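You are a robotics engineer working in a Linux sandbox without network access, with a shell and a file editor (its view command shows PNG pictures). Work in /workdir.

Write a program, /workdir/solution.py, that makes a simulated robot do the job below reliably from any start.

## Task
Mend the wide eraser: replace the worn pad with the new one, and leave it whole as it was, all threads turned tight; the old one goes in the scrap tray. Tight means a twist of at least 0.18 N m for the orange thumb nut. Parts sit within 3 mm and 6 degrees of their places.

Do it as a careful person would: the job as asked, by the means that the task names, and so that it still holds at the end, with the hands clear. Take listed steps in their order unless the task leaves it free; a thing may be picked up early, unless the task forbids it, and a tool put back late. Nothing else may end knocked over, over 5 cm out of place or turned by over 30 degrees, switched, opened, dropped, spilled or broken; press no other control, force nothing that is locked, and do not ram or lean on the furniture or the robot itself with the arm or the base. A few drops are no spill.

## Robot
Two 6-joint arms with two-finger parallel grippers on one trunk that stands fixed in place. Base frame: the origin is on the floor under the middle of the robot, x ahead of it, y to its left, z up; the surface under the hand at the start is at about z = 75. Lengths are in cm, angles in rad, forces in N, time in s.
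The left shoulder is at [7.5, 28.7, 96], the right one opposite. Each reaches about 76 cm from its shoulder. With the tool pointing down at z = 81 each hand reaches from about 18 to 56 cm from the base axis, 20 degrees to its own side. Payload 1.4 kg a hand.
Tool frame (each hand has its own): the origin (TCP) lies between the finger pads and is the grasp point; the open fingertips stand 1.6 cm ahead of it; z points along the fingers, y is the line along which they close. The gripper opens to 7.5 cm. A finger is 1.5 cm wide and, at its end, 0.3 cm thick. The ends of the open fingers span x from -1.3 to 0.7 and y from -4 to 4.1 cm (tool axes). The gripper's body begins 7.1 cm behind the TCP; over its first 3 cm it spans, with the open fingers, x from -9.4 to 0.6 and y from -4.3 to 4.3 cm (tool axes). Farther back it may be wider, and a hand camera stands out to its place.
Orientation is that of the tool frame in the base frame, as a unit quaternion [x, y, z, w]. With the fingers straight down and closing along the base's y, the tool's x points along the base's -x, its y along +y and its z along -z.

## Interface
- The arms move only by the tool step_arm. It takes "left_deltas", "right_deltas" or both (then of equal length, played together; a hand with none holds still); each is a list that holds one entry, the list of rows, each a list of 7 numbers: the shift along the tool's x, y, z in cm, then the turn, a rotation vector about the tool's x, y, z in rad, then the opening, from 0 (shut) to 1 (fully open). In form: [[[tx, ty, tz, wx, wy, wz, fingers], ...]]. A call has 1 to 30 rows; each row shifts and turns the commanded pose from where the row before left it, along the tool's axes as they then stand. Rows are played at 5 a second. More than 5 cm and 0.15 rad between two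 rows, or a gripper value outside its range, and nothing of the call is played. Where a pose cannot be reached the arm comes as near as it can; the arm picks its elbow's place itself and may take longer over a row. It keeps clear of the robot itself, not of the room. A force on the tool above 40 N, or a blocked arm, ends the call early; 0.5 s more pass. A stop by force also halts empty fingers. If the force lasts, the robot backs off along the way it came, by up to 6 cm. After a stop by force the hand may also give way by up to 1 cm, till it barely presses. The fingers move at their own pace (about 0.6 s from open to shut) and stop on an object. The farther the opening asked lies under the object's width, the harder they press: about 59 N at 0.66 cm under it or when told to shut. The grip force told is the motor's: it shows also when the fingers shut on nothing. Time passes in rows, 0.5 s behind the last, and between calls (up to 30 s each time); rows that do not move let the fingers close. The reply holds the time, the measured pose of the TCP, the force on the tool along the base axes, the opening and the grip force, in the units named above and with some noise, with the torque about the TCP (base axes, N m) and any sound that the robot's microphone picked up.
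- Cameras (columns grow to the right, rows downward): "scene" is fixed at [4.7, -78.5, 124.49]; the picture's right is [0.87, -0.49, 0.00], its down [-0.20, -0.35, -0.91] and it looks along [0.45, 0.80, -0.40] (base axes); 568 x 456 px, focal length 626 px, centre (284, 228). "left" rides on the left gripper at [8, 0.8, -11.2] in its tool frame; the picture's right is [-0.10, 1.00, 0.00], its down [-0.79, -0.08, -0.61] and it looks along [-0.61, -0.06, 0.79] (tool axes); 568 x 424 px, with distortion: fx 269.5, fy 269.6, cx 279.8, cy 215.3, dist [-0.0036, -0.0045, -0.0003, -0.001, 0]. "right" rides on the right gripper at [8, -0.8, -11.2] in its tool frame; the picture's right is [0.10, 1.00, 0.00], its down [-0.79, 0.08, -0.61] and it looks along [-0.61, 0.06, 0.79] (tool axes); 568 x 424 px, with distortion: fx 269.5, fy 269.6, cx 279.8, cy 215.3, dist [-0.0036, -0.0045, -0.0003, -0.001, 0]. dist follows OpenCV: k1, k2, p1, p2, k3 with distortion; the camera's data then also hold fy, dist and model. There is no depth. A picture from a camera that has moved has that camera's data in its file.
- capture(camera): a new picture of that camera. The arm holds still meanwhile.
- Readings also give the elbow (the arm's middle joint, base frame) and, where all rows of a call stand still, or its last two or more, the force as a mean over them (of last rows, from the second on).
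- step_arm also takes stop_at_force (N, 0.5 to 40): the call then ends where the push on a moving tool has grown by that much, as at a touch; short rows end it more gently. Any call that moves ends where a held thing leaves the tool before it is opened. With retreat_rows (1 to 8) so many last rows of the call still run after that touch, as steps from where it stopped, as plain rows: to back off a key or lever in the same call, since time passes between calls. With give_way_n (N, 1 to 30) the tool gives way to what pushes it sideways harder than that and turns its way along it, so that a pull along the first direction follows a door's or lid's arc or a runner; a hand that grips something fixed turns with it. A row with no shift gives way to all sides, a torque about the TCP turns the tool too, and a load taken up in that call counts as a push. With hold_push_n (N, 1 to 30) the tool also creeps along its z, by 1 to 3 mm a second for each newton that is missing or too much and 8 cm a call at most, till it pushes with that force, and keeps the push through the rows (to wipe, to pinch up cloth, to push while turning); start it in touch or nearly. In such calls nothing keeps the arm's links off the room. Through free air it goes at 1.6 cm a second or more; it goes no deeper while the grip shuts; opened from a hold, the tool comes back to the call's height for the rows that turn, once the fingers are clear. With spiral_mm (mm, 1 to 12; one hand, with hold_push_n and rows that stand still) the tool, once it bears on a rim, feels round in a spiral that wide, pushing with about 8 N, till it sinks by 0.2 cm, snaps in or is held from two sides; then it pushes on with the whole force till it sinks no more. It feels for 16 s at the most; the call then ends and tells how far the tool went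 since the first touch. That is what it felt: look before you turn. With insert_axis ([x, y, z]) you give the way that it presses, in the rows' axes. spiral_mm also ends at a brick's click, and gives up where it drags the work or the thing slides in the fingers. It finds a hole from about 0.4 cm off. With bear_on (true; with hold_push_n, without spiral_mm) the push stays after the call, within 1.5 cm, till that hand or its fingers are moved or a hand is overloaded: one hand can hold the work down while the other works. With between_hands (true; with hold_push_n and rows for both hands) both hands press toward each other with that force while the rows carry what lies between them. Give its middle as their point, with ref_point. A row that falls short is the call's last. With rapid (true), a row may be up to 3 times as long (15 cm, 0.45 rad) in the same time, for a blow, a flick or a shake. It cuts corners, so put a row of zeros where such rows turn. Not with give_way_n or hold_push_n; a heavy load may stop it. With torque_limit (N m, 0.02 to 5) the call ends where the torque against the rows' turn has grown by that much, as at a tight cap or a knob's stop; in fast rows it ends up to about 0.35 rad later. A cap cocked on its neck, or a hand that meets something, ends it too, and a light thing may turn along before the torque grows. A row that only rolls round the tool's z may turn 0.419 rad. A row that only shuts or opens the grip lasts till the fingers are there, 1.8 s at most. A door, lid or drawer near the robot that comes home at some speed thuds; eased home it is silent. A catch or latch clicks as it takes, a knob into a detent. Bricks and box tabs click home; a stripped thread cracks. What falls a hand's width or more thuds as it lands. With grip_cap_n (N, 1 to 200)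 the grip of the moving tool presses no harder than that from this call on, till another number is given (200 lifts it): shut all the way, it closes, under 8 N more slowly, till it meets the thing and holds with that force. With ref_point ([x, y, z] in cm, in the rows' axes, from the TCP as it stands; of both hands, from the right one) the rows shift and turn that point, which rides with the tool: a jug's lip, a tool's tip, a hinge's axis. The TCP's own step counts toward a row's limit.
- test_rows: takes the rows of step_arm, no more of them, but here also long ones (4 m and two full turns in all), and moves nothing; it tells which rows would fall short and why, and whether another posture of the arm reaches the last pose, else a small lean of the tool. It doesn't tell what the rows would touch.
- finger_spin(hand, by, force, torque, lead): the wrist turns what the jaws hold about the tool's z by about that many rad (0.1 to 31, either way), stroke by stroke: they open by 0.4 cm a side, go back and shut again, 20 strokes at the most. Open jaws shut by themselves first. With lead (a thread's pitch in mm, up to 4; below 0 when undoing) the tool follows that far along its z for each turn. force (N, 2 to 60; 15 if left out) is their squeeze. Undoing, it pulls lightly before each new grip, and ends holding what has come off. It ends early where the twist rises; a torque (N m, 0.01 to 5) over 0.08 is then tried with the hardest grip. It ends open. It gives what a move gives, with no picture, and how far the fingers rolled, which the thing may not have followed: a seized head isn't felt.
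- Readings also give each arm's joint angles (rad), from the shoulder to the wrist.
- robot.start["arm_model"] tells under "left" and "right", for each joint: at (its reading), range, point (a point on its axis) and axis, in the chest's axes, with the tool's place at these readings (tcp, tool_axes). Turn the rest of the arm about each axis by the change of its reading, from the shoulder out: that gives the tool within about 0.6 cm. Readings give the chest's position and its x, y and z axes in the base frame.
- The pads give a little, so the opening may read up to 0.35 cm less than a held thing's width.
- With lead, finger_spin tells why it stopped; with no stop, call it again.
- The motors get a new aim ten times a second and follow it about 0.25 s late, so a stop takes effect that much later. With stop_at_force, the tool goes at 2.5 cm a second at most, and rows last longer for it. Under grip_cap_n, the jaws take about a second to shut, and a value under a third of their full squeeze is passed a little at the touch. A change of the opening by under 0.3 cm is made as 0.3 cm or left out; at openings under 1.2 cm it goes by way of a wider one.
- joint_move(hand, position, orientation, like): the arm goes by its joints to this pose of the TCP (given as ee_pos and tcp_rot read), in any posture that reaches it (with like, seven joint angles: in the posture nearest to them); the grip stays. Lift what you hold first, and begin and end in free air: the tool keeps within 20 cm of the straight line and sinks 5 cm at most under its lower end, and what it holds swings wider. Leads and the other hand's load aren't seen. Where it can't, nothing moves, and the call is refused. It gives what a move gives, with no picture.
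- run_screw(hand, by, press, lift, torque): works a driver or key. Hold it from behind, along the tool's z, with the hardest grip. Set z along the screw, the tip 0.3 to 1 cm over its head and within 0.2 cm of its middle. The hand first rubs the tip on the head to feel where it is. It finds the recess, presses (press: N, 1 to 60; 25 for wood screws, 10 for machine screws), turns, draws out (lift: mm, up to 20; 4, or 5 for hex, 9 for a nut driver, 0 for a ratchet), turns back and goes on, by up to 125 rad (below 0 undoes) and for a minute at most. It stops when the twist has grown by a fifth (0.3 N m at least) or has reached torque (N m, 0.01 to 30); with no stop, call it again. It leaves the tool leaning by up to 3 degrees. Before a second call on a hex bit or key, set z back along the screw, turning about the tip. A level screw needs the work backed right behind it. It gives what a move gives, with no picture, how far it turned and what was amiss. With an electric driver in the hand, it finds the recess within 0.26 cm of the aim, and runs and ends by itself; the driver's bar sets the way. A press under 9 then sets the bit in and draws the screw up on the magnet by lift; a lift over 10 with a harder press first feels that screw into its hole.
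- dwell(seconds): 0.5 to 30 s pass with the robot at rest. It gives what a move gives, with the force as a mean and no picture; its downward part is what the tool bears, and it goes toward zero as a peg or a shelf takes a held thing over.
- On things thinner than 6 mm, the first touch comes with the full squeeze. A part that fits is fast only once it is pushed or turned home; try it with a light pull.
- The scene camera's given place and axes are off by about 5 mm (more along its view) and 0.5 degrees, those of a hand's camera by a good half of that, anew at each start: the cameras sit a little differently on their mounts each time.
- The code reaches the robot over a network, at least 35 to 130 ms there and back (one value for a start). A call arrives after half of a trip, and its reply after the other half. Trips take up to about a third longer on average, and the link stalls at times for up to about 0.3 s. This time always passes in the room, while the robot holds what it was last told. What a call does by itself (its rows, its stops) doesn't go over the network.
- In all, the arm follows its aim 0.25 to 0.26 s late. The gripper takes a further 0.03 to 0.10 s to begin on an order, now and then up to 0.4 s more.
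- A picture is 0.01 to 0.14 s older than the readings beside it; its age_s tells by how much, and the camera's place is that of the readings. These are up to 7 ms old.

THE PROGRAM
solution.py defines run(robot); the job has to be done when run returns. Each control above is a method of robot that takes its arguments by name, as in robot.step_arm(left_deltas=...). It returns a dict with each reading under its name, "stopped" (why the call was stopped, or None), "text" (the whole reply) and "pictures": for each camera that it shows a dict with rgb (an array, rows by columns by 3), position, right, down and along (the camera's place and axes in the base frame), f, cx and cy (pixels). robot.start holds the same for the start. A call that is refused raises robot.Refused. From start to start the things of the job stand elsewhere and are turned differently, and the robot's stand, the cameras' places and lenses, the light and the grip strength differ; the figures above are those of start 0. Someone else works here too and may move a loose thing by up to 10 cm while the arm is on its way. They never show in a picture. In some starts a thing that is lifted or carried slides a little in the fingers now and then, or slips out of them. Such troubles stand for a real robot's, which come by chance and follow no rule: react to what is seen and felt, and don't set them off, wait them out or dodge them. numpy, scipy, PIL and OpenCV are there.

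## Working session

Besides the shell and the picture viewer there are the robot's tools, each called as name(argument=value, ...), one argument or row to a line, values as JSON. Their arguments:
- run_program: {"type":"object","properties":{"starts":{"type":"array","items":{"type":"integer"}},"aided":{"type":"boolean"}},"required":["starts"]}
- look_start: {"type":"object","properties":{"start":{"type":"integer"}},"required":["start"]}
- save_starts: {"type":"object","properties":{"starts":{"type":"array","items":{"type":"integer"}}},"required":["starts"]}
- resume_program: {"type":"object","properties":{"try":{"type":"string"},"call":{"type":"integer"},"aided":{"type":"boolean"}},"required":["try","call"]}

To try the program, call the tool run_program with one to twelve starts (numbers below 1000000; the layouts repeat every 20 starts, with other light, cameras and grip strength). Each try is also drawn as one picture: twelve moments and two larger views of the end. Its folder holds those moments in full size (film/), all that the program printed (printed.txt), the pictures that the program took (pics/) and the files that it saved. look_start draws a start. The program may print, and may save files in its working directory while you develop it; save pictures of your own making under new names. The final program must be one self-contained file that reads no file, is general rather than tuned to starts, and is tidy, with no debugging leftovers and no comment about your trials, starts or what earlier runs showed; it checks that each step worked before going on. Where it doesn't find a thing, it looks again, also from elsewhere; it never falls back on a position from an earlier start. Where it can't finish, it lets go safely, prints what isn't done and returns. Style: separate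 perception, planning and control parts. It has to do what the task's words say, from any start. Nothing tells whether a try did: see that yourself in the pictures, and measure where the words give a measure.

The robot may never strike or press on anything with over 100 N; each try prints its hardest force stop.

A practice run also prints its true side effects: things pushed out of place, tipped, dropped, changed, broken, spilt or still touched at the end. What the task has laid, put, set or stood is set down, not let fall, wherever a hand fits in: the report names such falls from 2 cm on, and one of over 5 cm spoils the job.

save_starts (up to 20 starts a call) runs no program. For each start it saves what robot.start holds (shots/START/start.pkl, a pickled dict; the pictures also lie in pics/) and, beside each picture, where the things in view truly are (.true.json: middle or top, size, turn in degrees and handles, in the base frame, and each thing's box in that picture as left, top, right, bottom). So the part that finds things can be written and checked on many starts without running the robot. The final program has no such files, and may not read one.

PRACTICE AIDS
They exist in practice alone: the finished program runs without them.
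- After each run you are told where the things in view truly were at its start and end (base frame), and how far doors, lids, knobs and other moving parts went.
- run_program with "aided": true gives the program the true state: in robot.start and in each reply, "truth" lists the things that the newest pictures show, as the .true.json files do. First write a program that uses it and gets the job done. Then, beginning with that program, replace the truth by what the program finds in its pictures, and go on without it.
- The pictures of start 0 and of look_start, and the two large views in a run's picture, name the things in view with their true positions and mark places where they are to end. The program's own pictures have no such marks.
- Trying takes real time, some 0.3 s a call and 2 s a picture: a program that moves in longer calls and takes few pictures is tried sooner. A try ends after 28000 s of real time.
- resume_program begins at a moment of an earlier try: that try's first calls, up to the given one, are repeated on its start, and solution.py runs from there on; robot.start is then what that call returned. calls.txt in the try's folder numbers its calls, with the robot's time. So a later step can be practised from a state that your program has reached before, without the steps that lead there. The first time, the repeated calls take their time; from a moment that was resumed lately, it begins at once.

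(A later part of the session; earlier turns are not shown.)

```bash
cd /workdir/src && cat g_plan.py
```

```text
# ======================================================================================
# Planning: room for the hands
# ======================================================================================

DOWN = np.diag([-1.0, 1.0, -1.0])
TILTS = (0.0, 0.17, 0.33, 0.48, 0.62, -0.17, -0.33)
JOINT_STIFFNESS = np.array([80.0, 80.0, 80.0, 10.0, 10.0, 10.0])
PRESS = 20.0
FINGERTIPS = np.array([(0.64, 0.0, 1.57), (-0.45, 0.0, 1.57)])
HAND_BALLS = np.array([(-0.5, 2.2, -0.7, 2.7), (8.4, 0.0, -13.0, 2.6), (-8.1, 3.3, -6.8, 3.0),
                       (-0.3, 3.6, -5.7, 2.7), (-3.3, 2.3, -5.2, 3.8)])
PLINTH, FOOT_RADIUS, FOOT_TOP = (14.9, 42.4, 85.8), 4.9, 101.4


def facing(heading, tilt=0.0):
    """The tool's axes with the fingers down and the camera behind them, then tilted to point along heading."""
    return rot(Z * heading) @ rot(-Y * tilt) @ DOWN


def heading_of(tool):
    return np.arctan2(-tool[0, 1], tool[1, 1])


def bearing_of(side, point):
    way = point - arm_base(side)
    return np.arctan2(way[1], way[0])


def grip_on(kind, heading, tilt):
    """The tool's pose in the frame of a thing that it grips."""
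    axes = facing(heading, tilt)
    pinch = axes @ [0.1 + 0.5 * tilt, 0.0, 1.2]
    return pose((-pinch[0], -pinch[1], kind.tip_height - (FINGERTIPS @ axes[2]).min()), axes)


def opening_for(kind):
    return min(kind.across + 2.1, FULL_OPENING)


@functools.lru_cache(maxsize=None)
def hand_points(opening):
    """Points on the underside of the fingers, the gripper's body and the camera, in the tool's frame."""
    points = []
    for z in (1.57, 1.0, 0.35, -0.4, -1.2, -2.0, -3.0, -4.0, -5.5):
        wing = np.interp(z, (-5.5, -1.55, 0.35, 1.57), (-5.6, -2.8, -1.56, -0.45))
        thick = np.interp(z, (-5.5, -0.95, 1.57), (2.4, 0.7, 0.3))
        points += [(x, side * (opening / 2 + y), z) for x in np.linspace(wing, 0.7, 3) for y in (0, thick) for side in (1, -1)]
    points += itertools.product(np.linspace(-9.4, 0.8, 7), np.linspace(-4.5, 4.5, 6), [-6.9])
    points += itertools.product((5.5, 8.0, 10.5), (-2.8, 0.0, 2.8), (-9.6, -13.0))
    return np.array(points)


def underside(kind):
    """Points on the lower edges of a thing."""
    length, width = np.array(kind.size[:2]) / 2
    if kind.round:
        return length * Cylinder.fan(10)
    corners = np.array([(length, width, 0), (-length, width, 0), (-length, -width, 0), (length, -width, 0)])
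    return np.vstack([corners, *(along_line(a, b, 0.9)[0] for a, b in zip(corners, np.roll(corners, 1, axis=0)))])


class Terrain:
    """A map of how high things stand, each widened by spare.

    Beside the board it rises, most steeply behind it, to keep the hands off what stands there."""

    STEP, CORNER = 0.25, np.array([-4.0, -72.0])
    CELLS = CORNER + STEP * np.mgrid[:576, :352][::-1].transpose(1, 2, 0)

    def __init__(self, bodies, board, spare):
        self.heights = np.full(self.CELLS.shape[:2], BOARD_Z, np.float32)
        for solids, placed in bodies:
            for solid in solids:
                layer = np.zeros_like(self.heights)
                self.paint(layer, apply(placed, solid.corners), np.max)
                for hollow in solid.hollows:
                    self.paint(layer, apply(placed, hollow.corners), np.min)
                np.maximum(self.heights, layer, out=self.heights)
        reach = 2 * round(spare / self.STEP) + 1
        self.heights = cv2.dilate(self.heights, cv2.getStructuringElement(cv2.MORPH_ELLIPSE, (reach, reach)))
        if board is not None:
            along, across = np.moveaxis((self.CELLS - board[:2, 3]) @ board[:2, :2], -1, 0)
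            behind = across * np.sign(board[0, 1]) - BOARD_SIZE[1] / 2
            aside = np.maximum(np.abs(along) - BOARD_SIZE[0] / 2, np.abs(across) - BOARD_SIZE[1] / 2)
            rise = np.maximum(np.minimum(1.7 * (behind - 2), 28), np.minimum(0.6 * (aside - 2), 10))
            self.heights = np.maximum(self.heights, BOARD_Z + rise)

    def paint(self, layer, corners, pick):
        cells = np.round((corners[:, :2] - self.CORNER) / self.STEP).astype(np.int32)
        cv2.fillConvexPoly(layer, cv2.convexHull(cells), float(pick(corners[:, 2])))

    def headroom(self, poses, points):
        """For each pose, how far the lowest of points that ride on it is over what stands below."""
        moved = apply(poses, points)
        cells = np.clip(np.round((moved[..., :2] - self.CORNER) / self.STEP), 0, np.array(self.heights.shape[::-1]) - 1).astype(int)
        return (moved[..., 2] - self.heights[cells[..., 1], cells[..., 0]]).min(axis=-1)


def body_clearance(tools):
    """How far the hand, taken as a few balls, stays from the robot's plinth and the feet of its arms."""
    balls = np.vstack([HAND_BALLS, HAND_BALLS * [1, -1, 1, 1]])
    x, y, z = np.moveaxis(apply(tools, balls[:, :3]), -1, 0)
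    plinth = np.stack([x - PLINTH[0], np.abs(y) - PLINTH[1], z - PLINTH[2]])
    foot = np.stack([np.hypot(x - arm_base("left")[0], np.abs(y) - arm_base("left")[1]) - FOOT_RADIUS, z - FOOT_TOP])
    gaps = [norm(np.maximum(past, 0), axis=0) + np.minimum(past.max(axis=0), 0) for past in (plinth, foot)]
    return (np.minimum(*gaps) - balls[:, 3]).min(axis=-1)


def joint_slack(joints):
    return np.minimum(joints - JOINT_RANGE[:, 0], JOINT_RANGE[:, 1] - joints).min(axis=-1)


def pressing(side, joints, force):
    """The joint angles to ask for, so that the soft arm at joints bears straight down with a force."""
    drops = [(tool_at(side, joints + step) @ PINCH - tool_at(side, joints) @ PINCH)[2, 3] for step in 1e-5 * np.eye(6)]
    return joints - force * np.array(drops) / 1e-3 / JOINT_STIFFNESS


# ======================================================================================
# Planning: which hand does what, and along which way
# ======================================================================================


@dataclass
class Move:
    """A hand, its grip on a thing, and the pose to which it brings the thing."""
    side: str
    grip: np.ndarray
    goal: np.ndarray


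@dataclass
class Sweep:
    """The headings between which a hand can turn a nut."""
    side: str
    tilt: float
    low: float
    high: float


@dataclass
class Goals:
    """Poses that a thing may be brought to, with what speaks against each."""
    poses: np.ndarray
    costs: np.ndarray


class Planner:
    def __init__(self, world):
        self.world = world
        self.reserved = []

    def terrain(self, spare, *without, extra=()):
        return Terrain([*self.world.bodies(without, hands=False), *extra], self.world.board, spare)

    def strain(self, side, tools):
        """What speaks against each tool pose; infinite where the arm cannot take it."""
        joints, spare = self.world.estimate.true_joints(side, tools)
        slack = np.min([joint_slack(joints), spare / 6, body_clearance(tools) / 12], axis=0)
        cost = 0.03 / np.maximum(slack, 0.01) + 0.1 * np.abs(joints[..., 5]) + (np.maximum(spare - 24, 0) / 12) ** 2
        return np.where(slack > 0.04, cost, np.inf)

    def joints(self, side, tool):
        """The joint readings for a true tool pose; where the wrist lacks range the tool leans outward."""
        for _ in range(15):
            joints, spare = self.world.estimate.true_joints(side, tool)
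            lack = max(joints[3] - JOINT_RANGE[3, 1] + 0.025, (0.2 - spare) / 10)
            if lack < 0.002:
                break
            axis = rot(Z * bearing_of(side, place_of(tool))) @ -Y
            tool = pose(place_of(tool), rot(axis * min(0.4 * lack, 0.08)) @ tool[:3, :3])
        return np.clip(joints, JOINT_RANGE[:, 0] + 0.02, JOINT_RANGE[:, 1] - 0.02)

    def glide(self, side, start, end, step, swing=0.12):
        """Poses from start to end, straight in space and turning the way that the wrist can."""
        change = joints_for(side, end)[0] - joints_for(side, start)[0]
        turned = SIDES[side] * (change[5] - change[0])
        turned += wrap(heading_of(end) - heading_of(start) - turned)
        lean = rotvec((rot(Z * turned) @ start[:3, :3]).T @ end[:3, :3])
        way = place_of(end) - place_of(start)
        count = int(np.ceil(max(norm(way) / step, (abs(turned) + norm(lean)) / swing, 1e-6)))
        return np.array([pose(place_of(start) + s * way, rot(Z * s * turned) @ start[:3, :3] @ rot(s * lean))
                         for s in np.linspace(0, 1, count + 1)])

    def route(self, side, end, opening):
        """Poses that take the hand over all that stands on its way; what it carries is kept low."""
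        start, load = self.world.tool(side), self.world.held_by(side)
        points = hand_points(round(opening, 1))
        if load:
            points = np.vstack([points, apply(load.placed, underside(load.kind))])
        line = self.glide(side, start, end, 1.3 if load else 3.5, 0.1 if load else 0.25)
        for _ in range(3):
            line[1:-1, 0, 3] += np.maximum(1.0 - body_clearance(line[1:-1]), 0)
        needed = (1.3 if load else 1.5) - self.terrain(1.3 if load else 2.5).headroom(line, points)
        if not load:
            needed = np.maximum(needed, BOARD_Z + 7.0 - apply(line, points)[..., 2].min(axis=1))
        heights = np.pad(line[:, 2, 3] + needed, 1, "edge")
        heights = np.max([heights[:-2], heights[1:-1], heights[2:], line[:, 2, 3] * (not load)], axis=0)
        heights = np.minimum(np.maximum.accumulate(np.maximum(heights, [start[2, 3]] + [0] * (len(line) - 1))),
                             np.maximum.accumulate(np.maximum(heights[::-1], [end[2, 3]] + [0] * (len(line) - 1)))[::-1])
        line[:, 2, 3] = heights
        corners = [start, *line, end]
        return [tool for a, b in zip(corners, corners[1:]) if norm(a - b) > 0.01
                for tool in self.glide(side, a, b, 1.6 if load else 3.8, 0.3)[1:]]

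    def rest_pose(self, side):
        return pose((23.0, 39.0 * SIDES[side], 100.0), facing(0.3 * SIDES[side]))

    def viewpoints(self, point, distance, sides):
        """Hands and poses from which a point shows clear of the fingers, the easiest first."""
        terrain, options = self.terrain(3.0), []
        for side, swing, tilt in itertools.product(sides, np.arange(-1.6, 1.7, 0.4), (0.0, 0.2, 0.4, -0.2)):
            axes = facing(bearing_of(side, point) + swing, tilt)
            tool = pose(point - axes @ apply(self.world.mounts[side], distance * unit(np.array([0, -0.3, 1])))[0], axes)
            tool[2, 3] = max(tool[2, 3], BOARD_Z + 10.0)
            cost = self.strain(side, tool) + abs(tilt)
            if np.isfinite(cost) and terrain.headroom(tool, hand_points(FULL_OPENING)) > 2.0:
                options.append((cost, side, tool))
        return [option[1:] for option in sorted(options, key=lambda option: option[0])]

    def sweeps(self, nut):
        """Ways to turn a nut, those with the longest strokes first."""
        stud, terrain, options = place_of(self.world.eraser @ nut.seat), self.terrain(0.3, nut), []
        for side, tilt in itertools.product(SIDES, TILTS):
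            headings = bearing_of(side, stud) + np.arange(-2.3, 2.35, 0.1)
            tools = np.array([pose(stud) @ grip_on(NUT, heading, tilt) for heading in headings])
            costs = self.strain(side, tools) + self.strain(side, raised(tools, 2.0))
            joints = self.world.estimate.true_joints(side, tools)[0]
            pressed = np.array([pressing(side, angles, PRESS) for angles in joints])
            usable = np.isfinite(costs) & (terrain.headroom(tools, hand_points(4.4)) > 0) & (joint_slack(pressed) > 0.03)
            run = longest_run(usable & (body_clearance(np.array([tool_at(side, angles) for angles in pressed])) > 0.5))[1:-1]
            if len(run) > 6:
                low, high = headings[run[[0, -1]]]
                options.append((4 / (high - low) + 2 * abs(tilt) + 0.5 * np.median(costs[run]), Sweep(side, tilt, low, high)))
        return [sweep for _, sweep in sorted(options, key=lambda option: option[0])]

    def effort(self, side, kind, tools, terrain):
        """What speaks against taking up or letting go of a thing with the tool at each of tools."""
        costs = self.strain(side, tools) + 0.5 * self.strain(side, raised(tools, 4.5))
        for opening in (kind.across, opening_for(kind)):
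            usable = np.flatnonzero(np.isfinite(costs))
            costs[usable[terrain.headroom(tools[usable], hand_points(opening)) < -0.03]] = np.inf
        return costs

    @staticmethod
    def grips(kind, tilt):
        step = np.pi / 2 if kind.crosswise else kind.symmetry
        return np.array([grip_on(kind, heading, tilt) for heading in np.arange(0, 2 * np.pi - 0.01, step)])

    def moves(self, thing, goals):
        """Ways to bring a thing to one of goals, the easiest first."""
        start, terrain, options = self.world.pose_of(thing), self.terrain(0.35, thing), []
        if thing.holder in SIDES:
            takes = [(0.0, thing.holder, inv(thing.placed))]
        else:
            takes = []
            for side, tilt in itertools.product(SIDES, TILTS):
                grips = self.grips(thing.kind, tilt)
                costs = self.effort(side, thing.kind, start @ grips, terrain) + 2 * abs(tilt) + (tilt < 0) * 0.3
                costs += [0.4 * (thing.kind.width_in(grip) != thing.kind.across) for grip in grips]
                takes += [(costs[k], side, grips[k]) for k in np.argsort(costs)[:3] if np.isfinite(costs[k])]
        for cost, side, grip in takes:
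            costs = cost + goals.costs + self.effort(side, thing.kind, goals.poses @ grip, terrain)
            costs += 0.05 * np.arccos(np.clip(goals.poses[:, :3, 0] @ start[:3, 0], -1, 1))
            options += [(costs[k], Move(side, grip, goals.poses[k])) for k in np.argsort(costs)[:3] if np.isfinite(costs[k])]
        return [move for _, move in sorted(options, key=lambda option: option[0])]

    def seat_goals(self, thing):
        yaws = [0.0] if thing.kind is FRAME else np.arange(0, 2 * np.pi - 0.01, thing.kind.symmetry)
        poses = np.array([self.world.eraser @ thing.seat @ turn(Z * yaw) for yaw in yaws])
        return Goals(poses, np.zeros(len(poses)))

    def tray_goals(self):
        spots = list(itertools.product((-2.0, 0.0, 2.0), (-1.5, 0.0, 1.5), [TRAY_FLOOR], np.arange(12) * np.pi / 6))
        return Goals(np.array([self.world.tray.placed @ flat(*spot) for spot in spots]), 0.25 * norm(np.array(spots)[:, :2], axis=1))

    def parking_goals(self, thing, within=16.0):
        """Free places on the board near a thing."""
        start, kind = self.world.pose_of(thing), thing.kind
        steps = np.arange(-within, within + 0.1, within / 8)
        yaws = np.arange(-0.9, 1.0, 0.3) if kind is FRAME else np.arange(-6, 6) * np.pi / 6
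        turned = np.array([flat(*start[:2, 3], BOARD_Z, yaw_of(start) + yaw) for yaw in yaws])
        shifts = np.array([shift(x, y) for x, y in itertools.product(steps, steps)])
        poses = (shifts[:, None] @ turned).reshape(-1, 4, 4)
        costs = 0.06 * norm(shifts[:, :2, 3], axis=1)[:, None] + (0.8 if kind is FRAME else 0.0) * np.abs(yaws)
        reserved = self.reserved if kind is not FRAME else ()
        free = self.terrain(1.4 if kind is FRAME else 2.4, thing, extra=reserved).headroom(poses, underside(kind)) > -0.1
        free &= self.world.over_edge(apply(poses, underside(kind))).max(axis=1) < (-1.0 if kind is FRAME else -3.0)
        for pad in (other for other in self.world.things if other is not thing and other.holder == "board"):
            if pad.kind in (NEW_PAD, WORN_PAD):
                free &= norm(apply(poses, underside(kind))[..., :2] - pad.placed[:2, 3], axis=-1).min(axis=1) > 5.0
        return Goals(poses[free], costs.ravel()[free])

    def relay_goals(self, thing, goals):
        """Places on the board from which some hand can bring a thing on to goals."""
        places, terrain = self.parking_goals(thing, 28.0), self.terrain(0.35, thing)
        onward = np.full(len(places.poses), np.inf)
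        for side, tilt in itertools.product(SIDES, TILTS[:4]):
            for grip in self.grips(thing.kind, tilt)[::6 if thing.kind.round else 1]:
                last = (goals.costs + self.effort(side, thing.kind, goals.poses @ grip, terrain)).min() + 2 * tilt
                if np.isfinite(last):
                    onward = np.minimum(onward, last + self.effort(side, thing.kind, places.poses @ grip, terrain))
        return Goals(places.poses, 0.3 * places.costs + onward)

    def reserve_for(self, thing):
        """Keep a parking place free for a thing that comes off later."""
        self.reserved = [(thing.kind.solids(), move.goal) for move in self.moves(thing, self.parking_goals(thing))[:1]]


def longest_run(flags):
    """The indices of the longest unbroken series of true flags."""
    runs = [list(group) for flag, group in itertools.groupby(range(len(flags)), lambda k: bool(flags[k])) if flag]
    return np.array(max(runs, key=len, default=[]), int)
```

```bash
cd /workdir/src && cat c_fit.py d_search.py
```

```text
# ======================================================================================
# Perception: pictures and their colours
# ======================================================================================


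def tint_of(colours):
    """Red and blue against green, as logarithms: shadows hardly change it."""
    logs = np.log(np.asarray(colours, np.float32))
    return logs[..., ::2] - logs[..., 1:2]


SHADES = {"board": (0.0, 0.0), "grey": (0.125, 0.03), "worn": (0.24, 0.30), "wood": (0.33, -0.55),
          "blue": (-0.22, 0.38), "orange": (1.05, -1.05), "brass": (0.42, -1.0), "red": (1.45, 0.05)}


class View:
    """A picture with its lens, the place that is read for its camera, and its colour cast."""

    def __init__(self, picture, board_tint=None):
        self.rgb = picture["rgb"].astype(np.float32)
        self.focal = np.array([picture["f"], picture.get("fy", picture["f"])], float)
        self.centre = np.array([picture["cx"], picture["cy"]], float) - 0.5
        self.lens = np.array(picture.get("dist", np.zeros(5)), float)
        self.size = np.array(self.rgb.shape[1::-1])
        axes = np.column_stack([picture["right"], picture["down"], picture["along"]])
        self.camera = pose(picture["position"], Rotation.from_matrix(axes).as_matrix())
        self.blurred = cv2.GaussianBlur(self.rgb, (0, 0), 1.3) + 1
        self.board_tint = self.find_board_tint(board_tint)
        red, blue = np.exp(self.board_tint - tint_of(COLOURS["board"]))
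        self.smooth = cv2.GaussianBlur(self.rgb, (0, 0), 0.7) / np.float32([red, 1, blue])

    def find_board_tint(self, earlier):
        """The board is the greenest of the large pale areas in front of the robot."""
        pixels = np.mgrid[2:self.size[0]:5, 2:self.size[1]:5].reshape(2, -1).T
        colours, ground = self.blurred[pixels[:, 1], pixels[:, 0]], self.on_level(self.camera, pixels, BOARD_Z)
        tints = tint_of(colours)
        tints = tints[(colours[:, 1] > 25) & (colours[:, 1] < 235) & (norm(tints - [-0.08, 0], axis=1) < 0.3)
                      & (np.abs(ground[:, 0] - 38) < 22) & (np.abs(ground[:, 1]) < 45)]
        if earlier is not None:
            start, anchor = earlier, 40.0
        elif len(tints):
            start, anchor = tints[np.argsort(tints @ [1, 0.5])[len(tints) // 8]], 1e-6
        else:
            return tint_of(COLOURS["board"])
        tint = start
        for _ in range(6):
            weights = np.exp(-0.5 * ((tints - tint) ** 2).sum(axis=1) / 0.035 ** 2)
            tint = (weights @ tints + anchor * start) / (weights.sum() + anchor)
        return tint

    def shades(self):
        """For each pixel the number of the nearest of SHADES, or -1 where it is too dark to tell."""
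        tints = tint_of(self.blurred) - np.float32(self.board_tint)
        nearest = np.argmin([((tints - np.float32(shade)) ** 2).sum(axis=2) for shade in SHADES.values()], axis=0)
        return np.where(self.blurred.max(axis=2) > 12, nearest, -1).astype(np.int8)

    def distortion(self, plane):
        k1, k2, p1, p2, k3 = self.lens
        x, y = np.clip(plane, -1.5, 1.5).T
        r2 = x * x + y * y
        radial = r2 * (k1 + r2 * (k2 + r2 * k3))
        return np.column_stack([x * radial + 2 * p1 * x * y + p2 * (r2 + 2 * x * x),
                                y * radial + 2 * p2 * x * y + p1 * (r2 + 2 * y * y)])

    def project(self, points):
        """Pixels of points given in the camera's frame."""
        points = np.atleast_2d(points)
        plane = points[:, :2] / np.maximum(points[:, 2:], 0.1)
        return (plane + self.distortion(plane)) * self.focal + self.centre

    def rays(self, pixels):
        """Unit rays, in the camera's frame, through pixels."""
        seen = (np.atleast_2d(pixels) - self.centre) / self.focal
        plane = seen - self.distortion(seen - self.distortion(seen))
        return unit(np.column_stack([plane, np.ones(len(plane))]))

    def on_level(self, camera, pixels, height):
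        """Where the rays through pixels meet a level, in the base frame."""
        ways = self.rays(pixels) @ camera[:3, :3].T
        return place_of(camera) + ways * (height - camera[2, 3]) / np.minimum(ways[:, 2:], -1e-3)

    def holds(self, pixels, margin=0):
        return np.all((pixels > margin) & (pixels < self.size - 1 - margin), axis=-1)

    def colours(self, pixels):
        """Colours, freed of their cast, at a table of pixels."""
        pixels = pixels.astype(np.float32)
        return cv2.remap(self.smooth, pixels[..., 0], pixels[..., 1], cv2.INTER_LINEAR, borderMode=cv2.BORDER_REPLICATE)


# ======================================================================================
# Perception: fitting a shape's outline to a picture
# ======================================================================================


def edge_filters():
    """What tells an edge between two materials from a shadow's.

    Beside a vivid material it is the colour mix that is blind to the plainer one, and between
    the board and something grey it is the step in tint."""
    mixes, steps = np.zeros((len(MATERIALS), len(MATERIALS), 3)), np.zeros((len(MATERIALS), len(MATERIALS), 2))
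    for (i, first), (j, second) in itertools.permutations(enumerate(MATERIALS), 2):
        ranks = [VIVID.index(m) if m in VIVID else len(VIVID) for m in (first, second)]
        if ranks[0] < ranks[1]:
            vivid, plain = unit(np.array(COLOURS[first])), unit(np.array(COLOURS[second]))
            mix = unit(vivid - (vivid @ plain) * plain)
            mixes[i, j], mixes[j, i] = -mix, mix
        elif first == "board" and second not in VIVID:
            step = tint_of(COLOURS[second]) - tint_of(COLOURS[first])
            steps[i, j], steps[j, i] = step / (step @ step), -step / (step @ step)
    return mixes, steps


MIXES, TINT_STEPS = edge_filters()
TRUST = np.where(MIXES.any(axis=2), 1.0, np.where(TINT_STEPS.any(axis=2), 0.8, 0.4))


@dataclass
class Outline:
    """Points on the edges that should show, with the materials on their two sides."""
    points: np.ndarray
    tangents: np.ndarray
    sides: np.ndarray

    @property
    def trust(self):
        return TRUST[tuple(self.sides.T)]

    def in_picture(self, view, placed):
        pixels = view.project(apply(placed, self.points))
        ways = unit(view.project(apply(placed, self.points + 0.02 * self.tangents)) - pixels)
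        return pixels, ways, ways[:, ::-1] * [1, -1]


def materials_of(bodies):
    return np.array([MATERIALS.index(solid.material) for solids, _ in bodies for solid in solids])


def visible_outline(view, solids, placed, others=()):
    """The edges of solids that neither they nor the other bodies hide."""
    edges = [solid.outline(place_of(inv(placed))) for solid in solids]
    points, tangents = joined(edges)
    owners = np.repeat(np.arange(len(solids)), [len(e[0]) for e in edges])
    pixels, _, normals = Outline(points, tangents, None).in_picture(view, placed)
    seen = apply(placed, points)
    keep = view.holds(pixels, 4) & (seen[:, 2] > 2) & (np.abs(dot(unit(seen), tangents @ placed[:3, :3].T)) < 0.93)
    points, tangents, owners, pixels, normals, seen = (a[keep] for a in (points, tangents, owners, pixels, normals, seen))
    bodies = [(solids, placed), *others]
    materials = materials_of(bodies)
    depths = cast(bodies, view.rays(np.vstack([pixels - 1.5 * normals, pixels + 1.5 * normals])))
    first, depths = depths.argmin(axis=0).reshape(2, -1), depths.min(axis=0).reshape(2, -1)
    sides = np.where(np.isfinite(depths), materials[first], MATERIALS.index("board")).T
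    own = (first == owners) & np.isfinite(depths)
    unhidden = depths > norm(seen, axis=1) * (1 - 3 / view.focal[0]) - 0.08
    shown = own.any(axis=0) & unhidden.any(axis=0) & (own | unhidden).all(axis=0)
    shown &= (sides != MATERIALS.index("unknown")).all(axis=1)
    shown &= ~np.isin(sides, [MATERIALS.index(name) for name in ("blue", "red")]).all(axis=1)
    return Outline(points[shown], tangents[shown], sides[shown])


def edge_candidates(view, outline, placed, reach):
    """For each outline point, where across it the picture has a fitting edge, and how clear."""
    pixels, ways, normals = outline.in_picture(view, placed)
    offsets = np.arange(-np.ceil(reach) - 3, np.ceil(reach) + 3.1, 0.5)
    line = pixels[:, None] + offsets[:, None] * normals[:, None]
    profile = sum(view.colours(line + along * ways[:, None]) for along in (-1.3, 0, 1.3)) / 3
    slope = (profile[:, 6:-2] - profile[:, 2:-6]) / 2
    level = norm(profile[:, 5:-5], axis=2)
    mixes, steps = MIXES[tuple(outline.sides.T)], TINT_STEPS[tuple(outline.sides.T)]
    by_mix, by_tint = mixes.any(axis=1)[:, None], steps.any(axis=1)[:, None]
    response = np.where(by_mix, np.einsum("ntc,nc->nt", slope, mixes), norm(slope, axis=2))
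    before, here, after = response[:, :-2], np.maximum(response[:, 1:-1], 0), response[:, 2:]
    peak = (here > before) & (here >= after) & view.holds(line[:, 5:-5], 1)
    nudge = np.where(peak, 0.25 * (before - after) / np.minimum(before - 2 * here + after, -1e-6), 0)
    contrast = (here / np.where(by_mix | by_tint, 1.5 + 0.012 * level, 2.5 + 0.02 * level)) ** 3
    tints = tint_of(profile + 2)
    tinted = np.clip(0.15 + 1.8 * np.einsum("ntc,nc->nt", tints[:, 10:] - tints[:, :-10], steps), 0, 1)
    clarity = peak * contrast / (1 + contrast) * np.where(by_tint, tinted, 1)
    rival = np.maximum((here * clarity).max(axis=1, keepdims=True), 1e-6)
    return offsets[5:-5] + nudge, clarity * np.sqrt(np.minimum(1.3 * here / rival, 1)), normals


def pixel_slopes(view, points, placed, normals):
    """How far each point moves across its edge, in pixels, for a small twist of its body."""
    seen = apply(placed, points)
    across = normals * view.focal / seen[:, 2:]
    push = np.column_stack([across, -dot(across, seen[:, :2]) / seen[:, 2]]) @ placed[:3, :3]
    return np.hstack([push, np.cross(points, push)])


def agreement(view, outline, placed):
    """For each outline point, from 0 to 1, whether the picture has its edge."""
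    offsets, clarity, _ = edge_candidates(view, outline, placed, 3)
    return (clarity * np.exp(-0.5 * (offsets / 1.2) ** 2)).max(axis=1)


@dataclass
class Fit:
    """A body's pose in the camera's frame, its covariance, and how well the picture bears it out."""
    placed: np.ndarray
    doubt: np.ndarray
    score: float = 0.0
    support: float = 0.0

    @property
    def merit(self):
        return (self.score - 0.25) * self.support ** 0.3


def fit_outline(view, outline_at, guess, doubt, reach, start=None):
    """Draw an outline onto the picture's edges.

    outline_at gives the outline for a pose, doubt the covariance of the guess as a twist in the
    body's frame, and reach how many pixels the search starts with."""
    placed, prior = guess if start is None else start, inv(doubt)
    for stage, width in enumerate([*np.geomspace(max(reach / 2, 1.0), 0.9, 1 + int(np.log2(reach) * 1.4)), 0.8]):
        if stage % 2 == 0:
            outline = outline_at(placed)
        trust = outline.trust
        if trust.sum() < 8:
            return Fit(guess, doubt)
        offsets, clarity, normals = edge_candidates(view, outline, placed, max(2.5 * width, 3))
        slopes = pixel_slopes(view, outline.points, placed, normals)
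        away, step = to_twist(inv(guess) @ placed), np.zeros(6)
        for _ in range(5):
            belief = clarity * np.exp(-0.5 * ((offsets - (slopes @ step)[:, None]) / width) ** 2)
            total = belief.sum(axis=1)
            aim = (belief * offsets).sum(axis=1) / np.maximum(total, 1e-9)
            weights = trust * np.minimum(total, 1) * total / (total + 0.15)
            weights /= width * (1 + weights.sum() / 80)
            information = prior + slopes.T @ (slopes * weights[:, None])
            step = np.linalg.solve(information, slopes.T @ (weights * aim) - prior @ away)
        placed = placed @ from_twist(step)
    votes = agreement(view, outline, placed)
    return Fit(placed, inv(information), votes @ trust / trust.sum(), trust.sum())


def fit_body(view, solids, guess, doubt, reach, others=(), start=None):
    """Fit solids to the picture while other bodies, as (solids, pose) pairs, may hide them."""
    return fit_outline(view, lambda placed: visible_outline(view, solids, placed, others), guess, doubt, reach, start)


# ======================================================================================
# Perception: searching a picture for a thing
# ======================================================================================

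CELL = 0.5
GRID_X, GRID_Y = np.arange(8.0, 72.0, CELL), np.arange(-62.0, 62.0, CELL)
GRID = np.stack([*np.meshgrid(GRID_X, GRID_Y), np.full((len(GRID_Y), len(GRID_X)), BOARD_Z)], axis=-1)


def seen_from_above(view, camera, height, others=()):
    """A map of the shades that show on a level over the board; -1 where it is hidden."""
    seen = apply(inv(camera), GRID.reshape(-1, 3) + Z * height)
    pixels = view.project(seen)
    shown = np.flatnonzero(view.holds(pixels, 1) & (seen[:, 2] > 2))
    if others:
        shown = shown[cast(others, unit(seen[shown])).min(axis=0) > norm(seen[shown], axis=1) + 0.2]
    shades = np.full(len(seen), -1)
    shades[shown] = view.shades[tuple(np.round(pixels[shown, ::-1]).astype(int).T)]
    return shades.reshape(GRID.shape[:2])


def is_shade(shades, *names):
    return np.isin(shades, [list(SHADES).index(name) for name in names])


def beyond(size, yaw, rounded=False):
    """A small map of how far each cell lies outside a thing in its middle."""
    count = int(np.hypot(size[0] + 4, size[1] + 4) / 2 / CELL)
    cells = np.mgrid[-count:count + 1, -count:count + 1][::-1].transpose(1, 2, 0) * CELL @ rot(Z * yaw)[:2, :2]
    return norm(cells, axis=2) - size[0] / 2 if rounded else (np.abs(cells) - np.array(size[:2]) / 2).max(axis=2)


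def footprint(kind, yaw):
    """Weights for the cells that a thing surely covers, and for those just round it."""
    outside = beyond(kind.size, yaw, kind.round)
    inner, ring = np.clip(0.5 - (outside + 0.3) / CELL, 0, 1), (outside > 0.3) & (outside < 1.6)
    return inner / inner.sum(), ring / ring.sum()


def summed(evidence, weights):
    return cv2.filter2D(np.float32(evidence), -1, np.float32(weights), borderType=cv2.BORDER_CONSTANT)


def peaks(scores, yaws, apart, count, least):
    """Upright poses at the highest of scores, which has one map for each yaw."""
    places = []
    while len(places) < count and scores.max() > least:
        turned, row, column = np.unravel_index(scores.argmax(), scores.shape)
        places.append(flat(*GRID[row, column], yaws[turned]))
        scores[:, norm(GRID - GRID[row, column], axis=2) < apart] = least
    return places


def likely_places(view, camera, kind, others=(), count=3):
    """Upright poses on the board at which the picture's colours suggest a thing, the best first."""
    levels = np.array([seen_from_above(view, camera, share * kind.size[2], others) for share in (0.2, 0.85)])
    bare = is_shade(levels, "board").any(axis=0)
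    own = is_shade(levels, *kind.shades).any(axis=0) & ~bare
    inside = 1.0 * own - 0.7 * bare
    if kind is BODY:
        inside += 0.5 * is_shade(levels, "grey").all(axis=0)
    yaws = [0.0] if kind.round else np.linspace(0, np.pi, 6 if kind.size[0] < 10 else 24, endpoint=False)
    shapes = [footprint(kind, yaw) for yaw in yaws]
    scores = [summed(inside, inner) + summed(1.0 * bare - own, ring) - 2 * (summed(own, inner) < 0.05) for inner, ring in shapes]
    return peaks(np.array(scores), yaws, 0.6 * kind.size[1], count, 0.45)


def board_place(evidence):
    """The board's pose from a map that is positive where it showed and negative where the desk did."""
    yaws = np.radians(np.arange(-150, -29, 2))
    scores = [summed(evidence, np.clip(0.5 - beyond(BOARD_SIZE, yaw) / CELL, 0, 1)) for yaw in yaws]
    return peaks(np.array(scores), yaws, 1.0, 1, -np.inf)[0]


def best_fit(view, solids, guess, doubt, others, enough=0.62, tries=8, start=None):
    """Fit solids from the guess, and while that is poor, from other poses that its doubt allows."""
    middle = guess if start is None else start
    corners = np.vstack([solid.corners for solid in solids])[::5]
    slopes = np.vstack([pixel_slopes(view, corners, middle, np.tile(way, (len(corners), 1))) for way in np.eye(2)])
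    scatter = np.sqrt(np.median(((slopes @ doubt) * slopes).sum(axis=1)))
    reach = float(np.clip(3 * scatter, 4, 16))
    best = fit_body(view, solids, guess, doubt, reach, others, middle)
    jolts = np.random.default_rng(0).multivariate_normal(np.zeros(6), doubt * min(1.5, (9 / scatter) ** 2), tries)
    for jolt in jolts:
        if best.score > enough or not best.support:
            break
        fit = fit_body(view, solids, guess, doubt, max(reach / 2, 4), others, middle @ from_twist(jolt))
        if fit.merit > best.merit:
            best = fit
    return best
```

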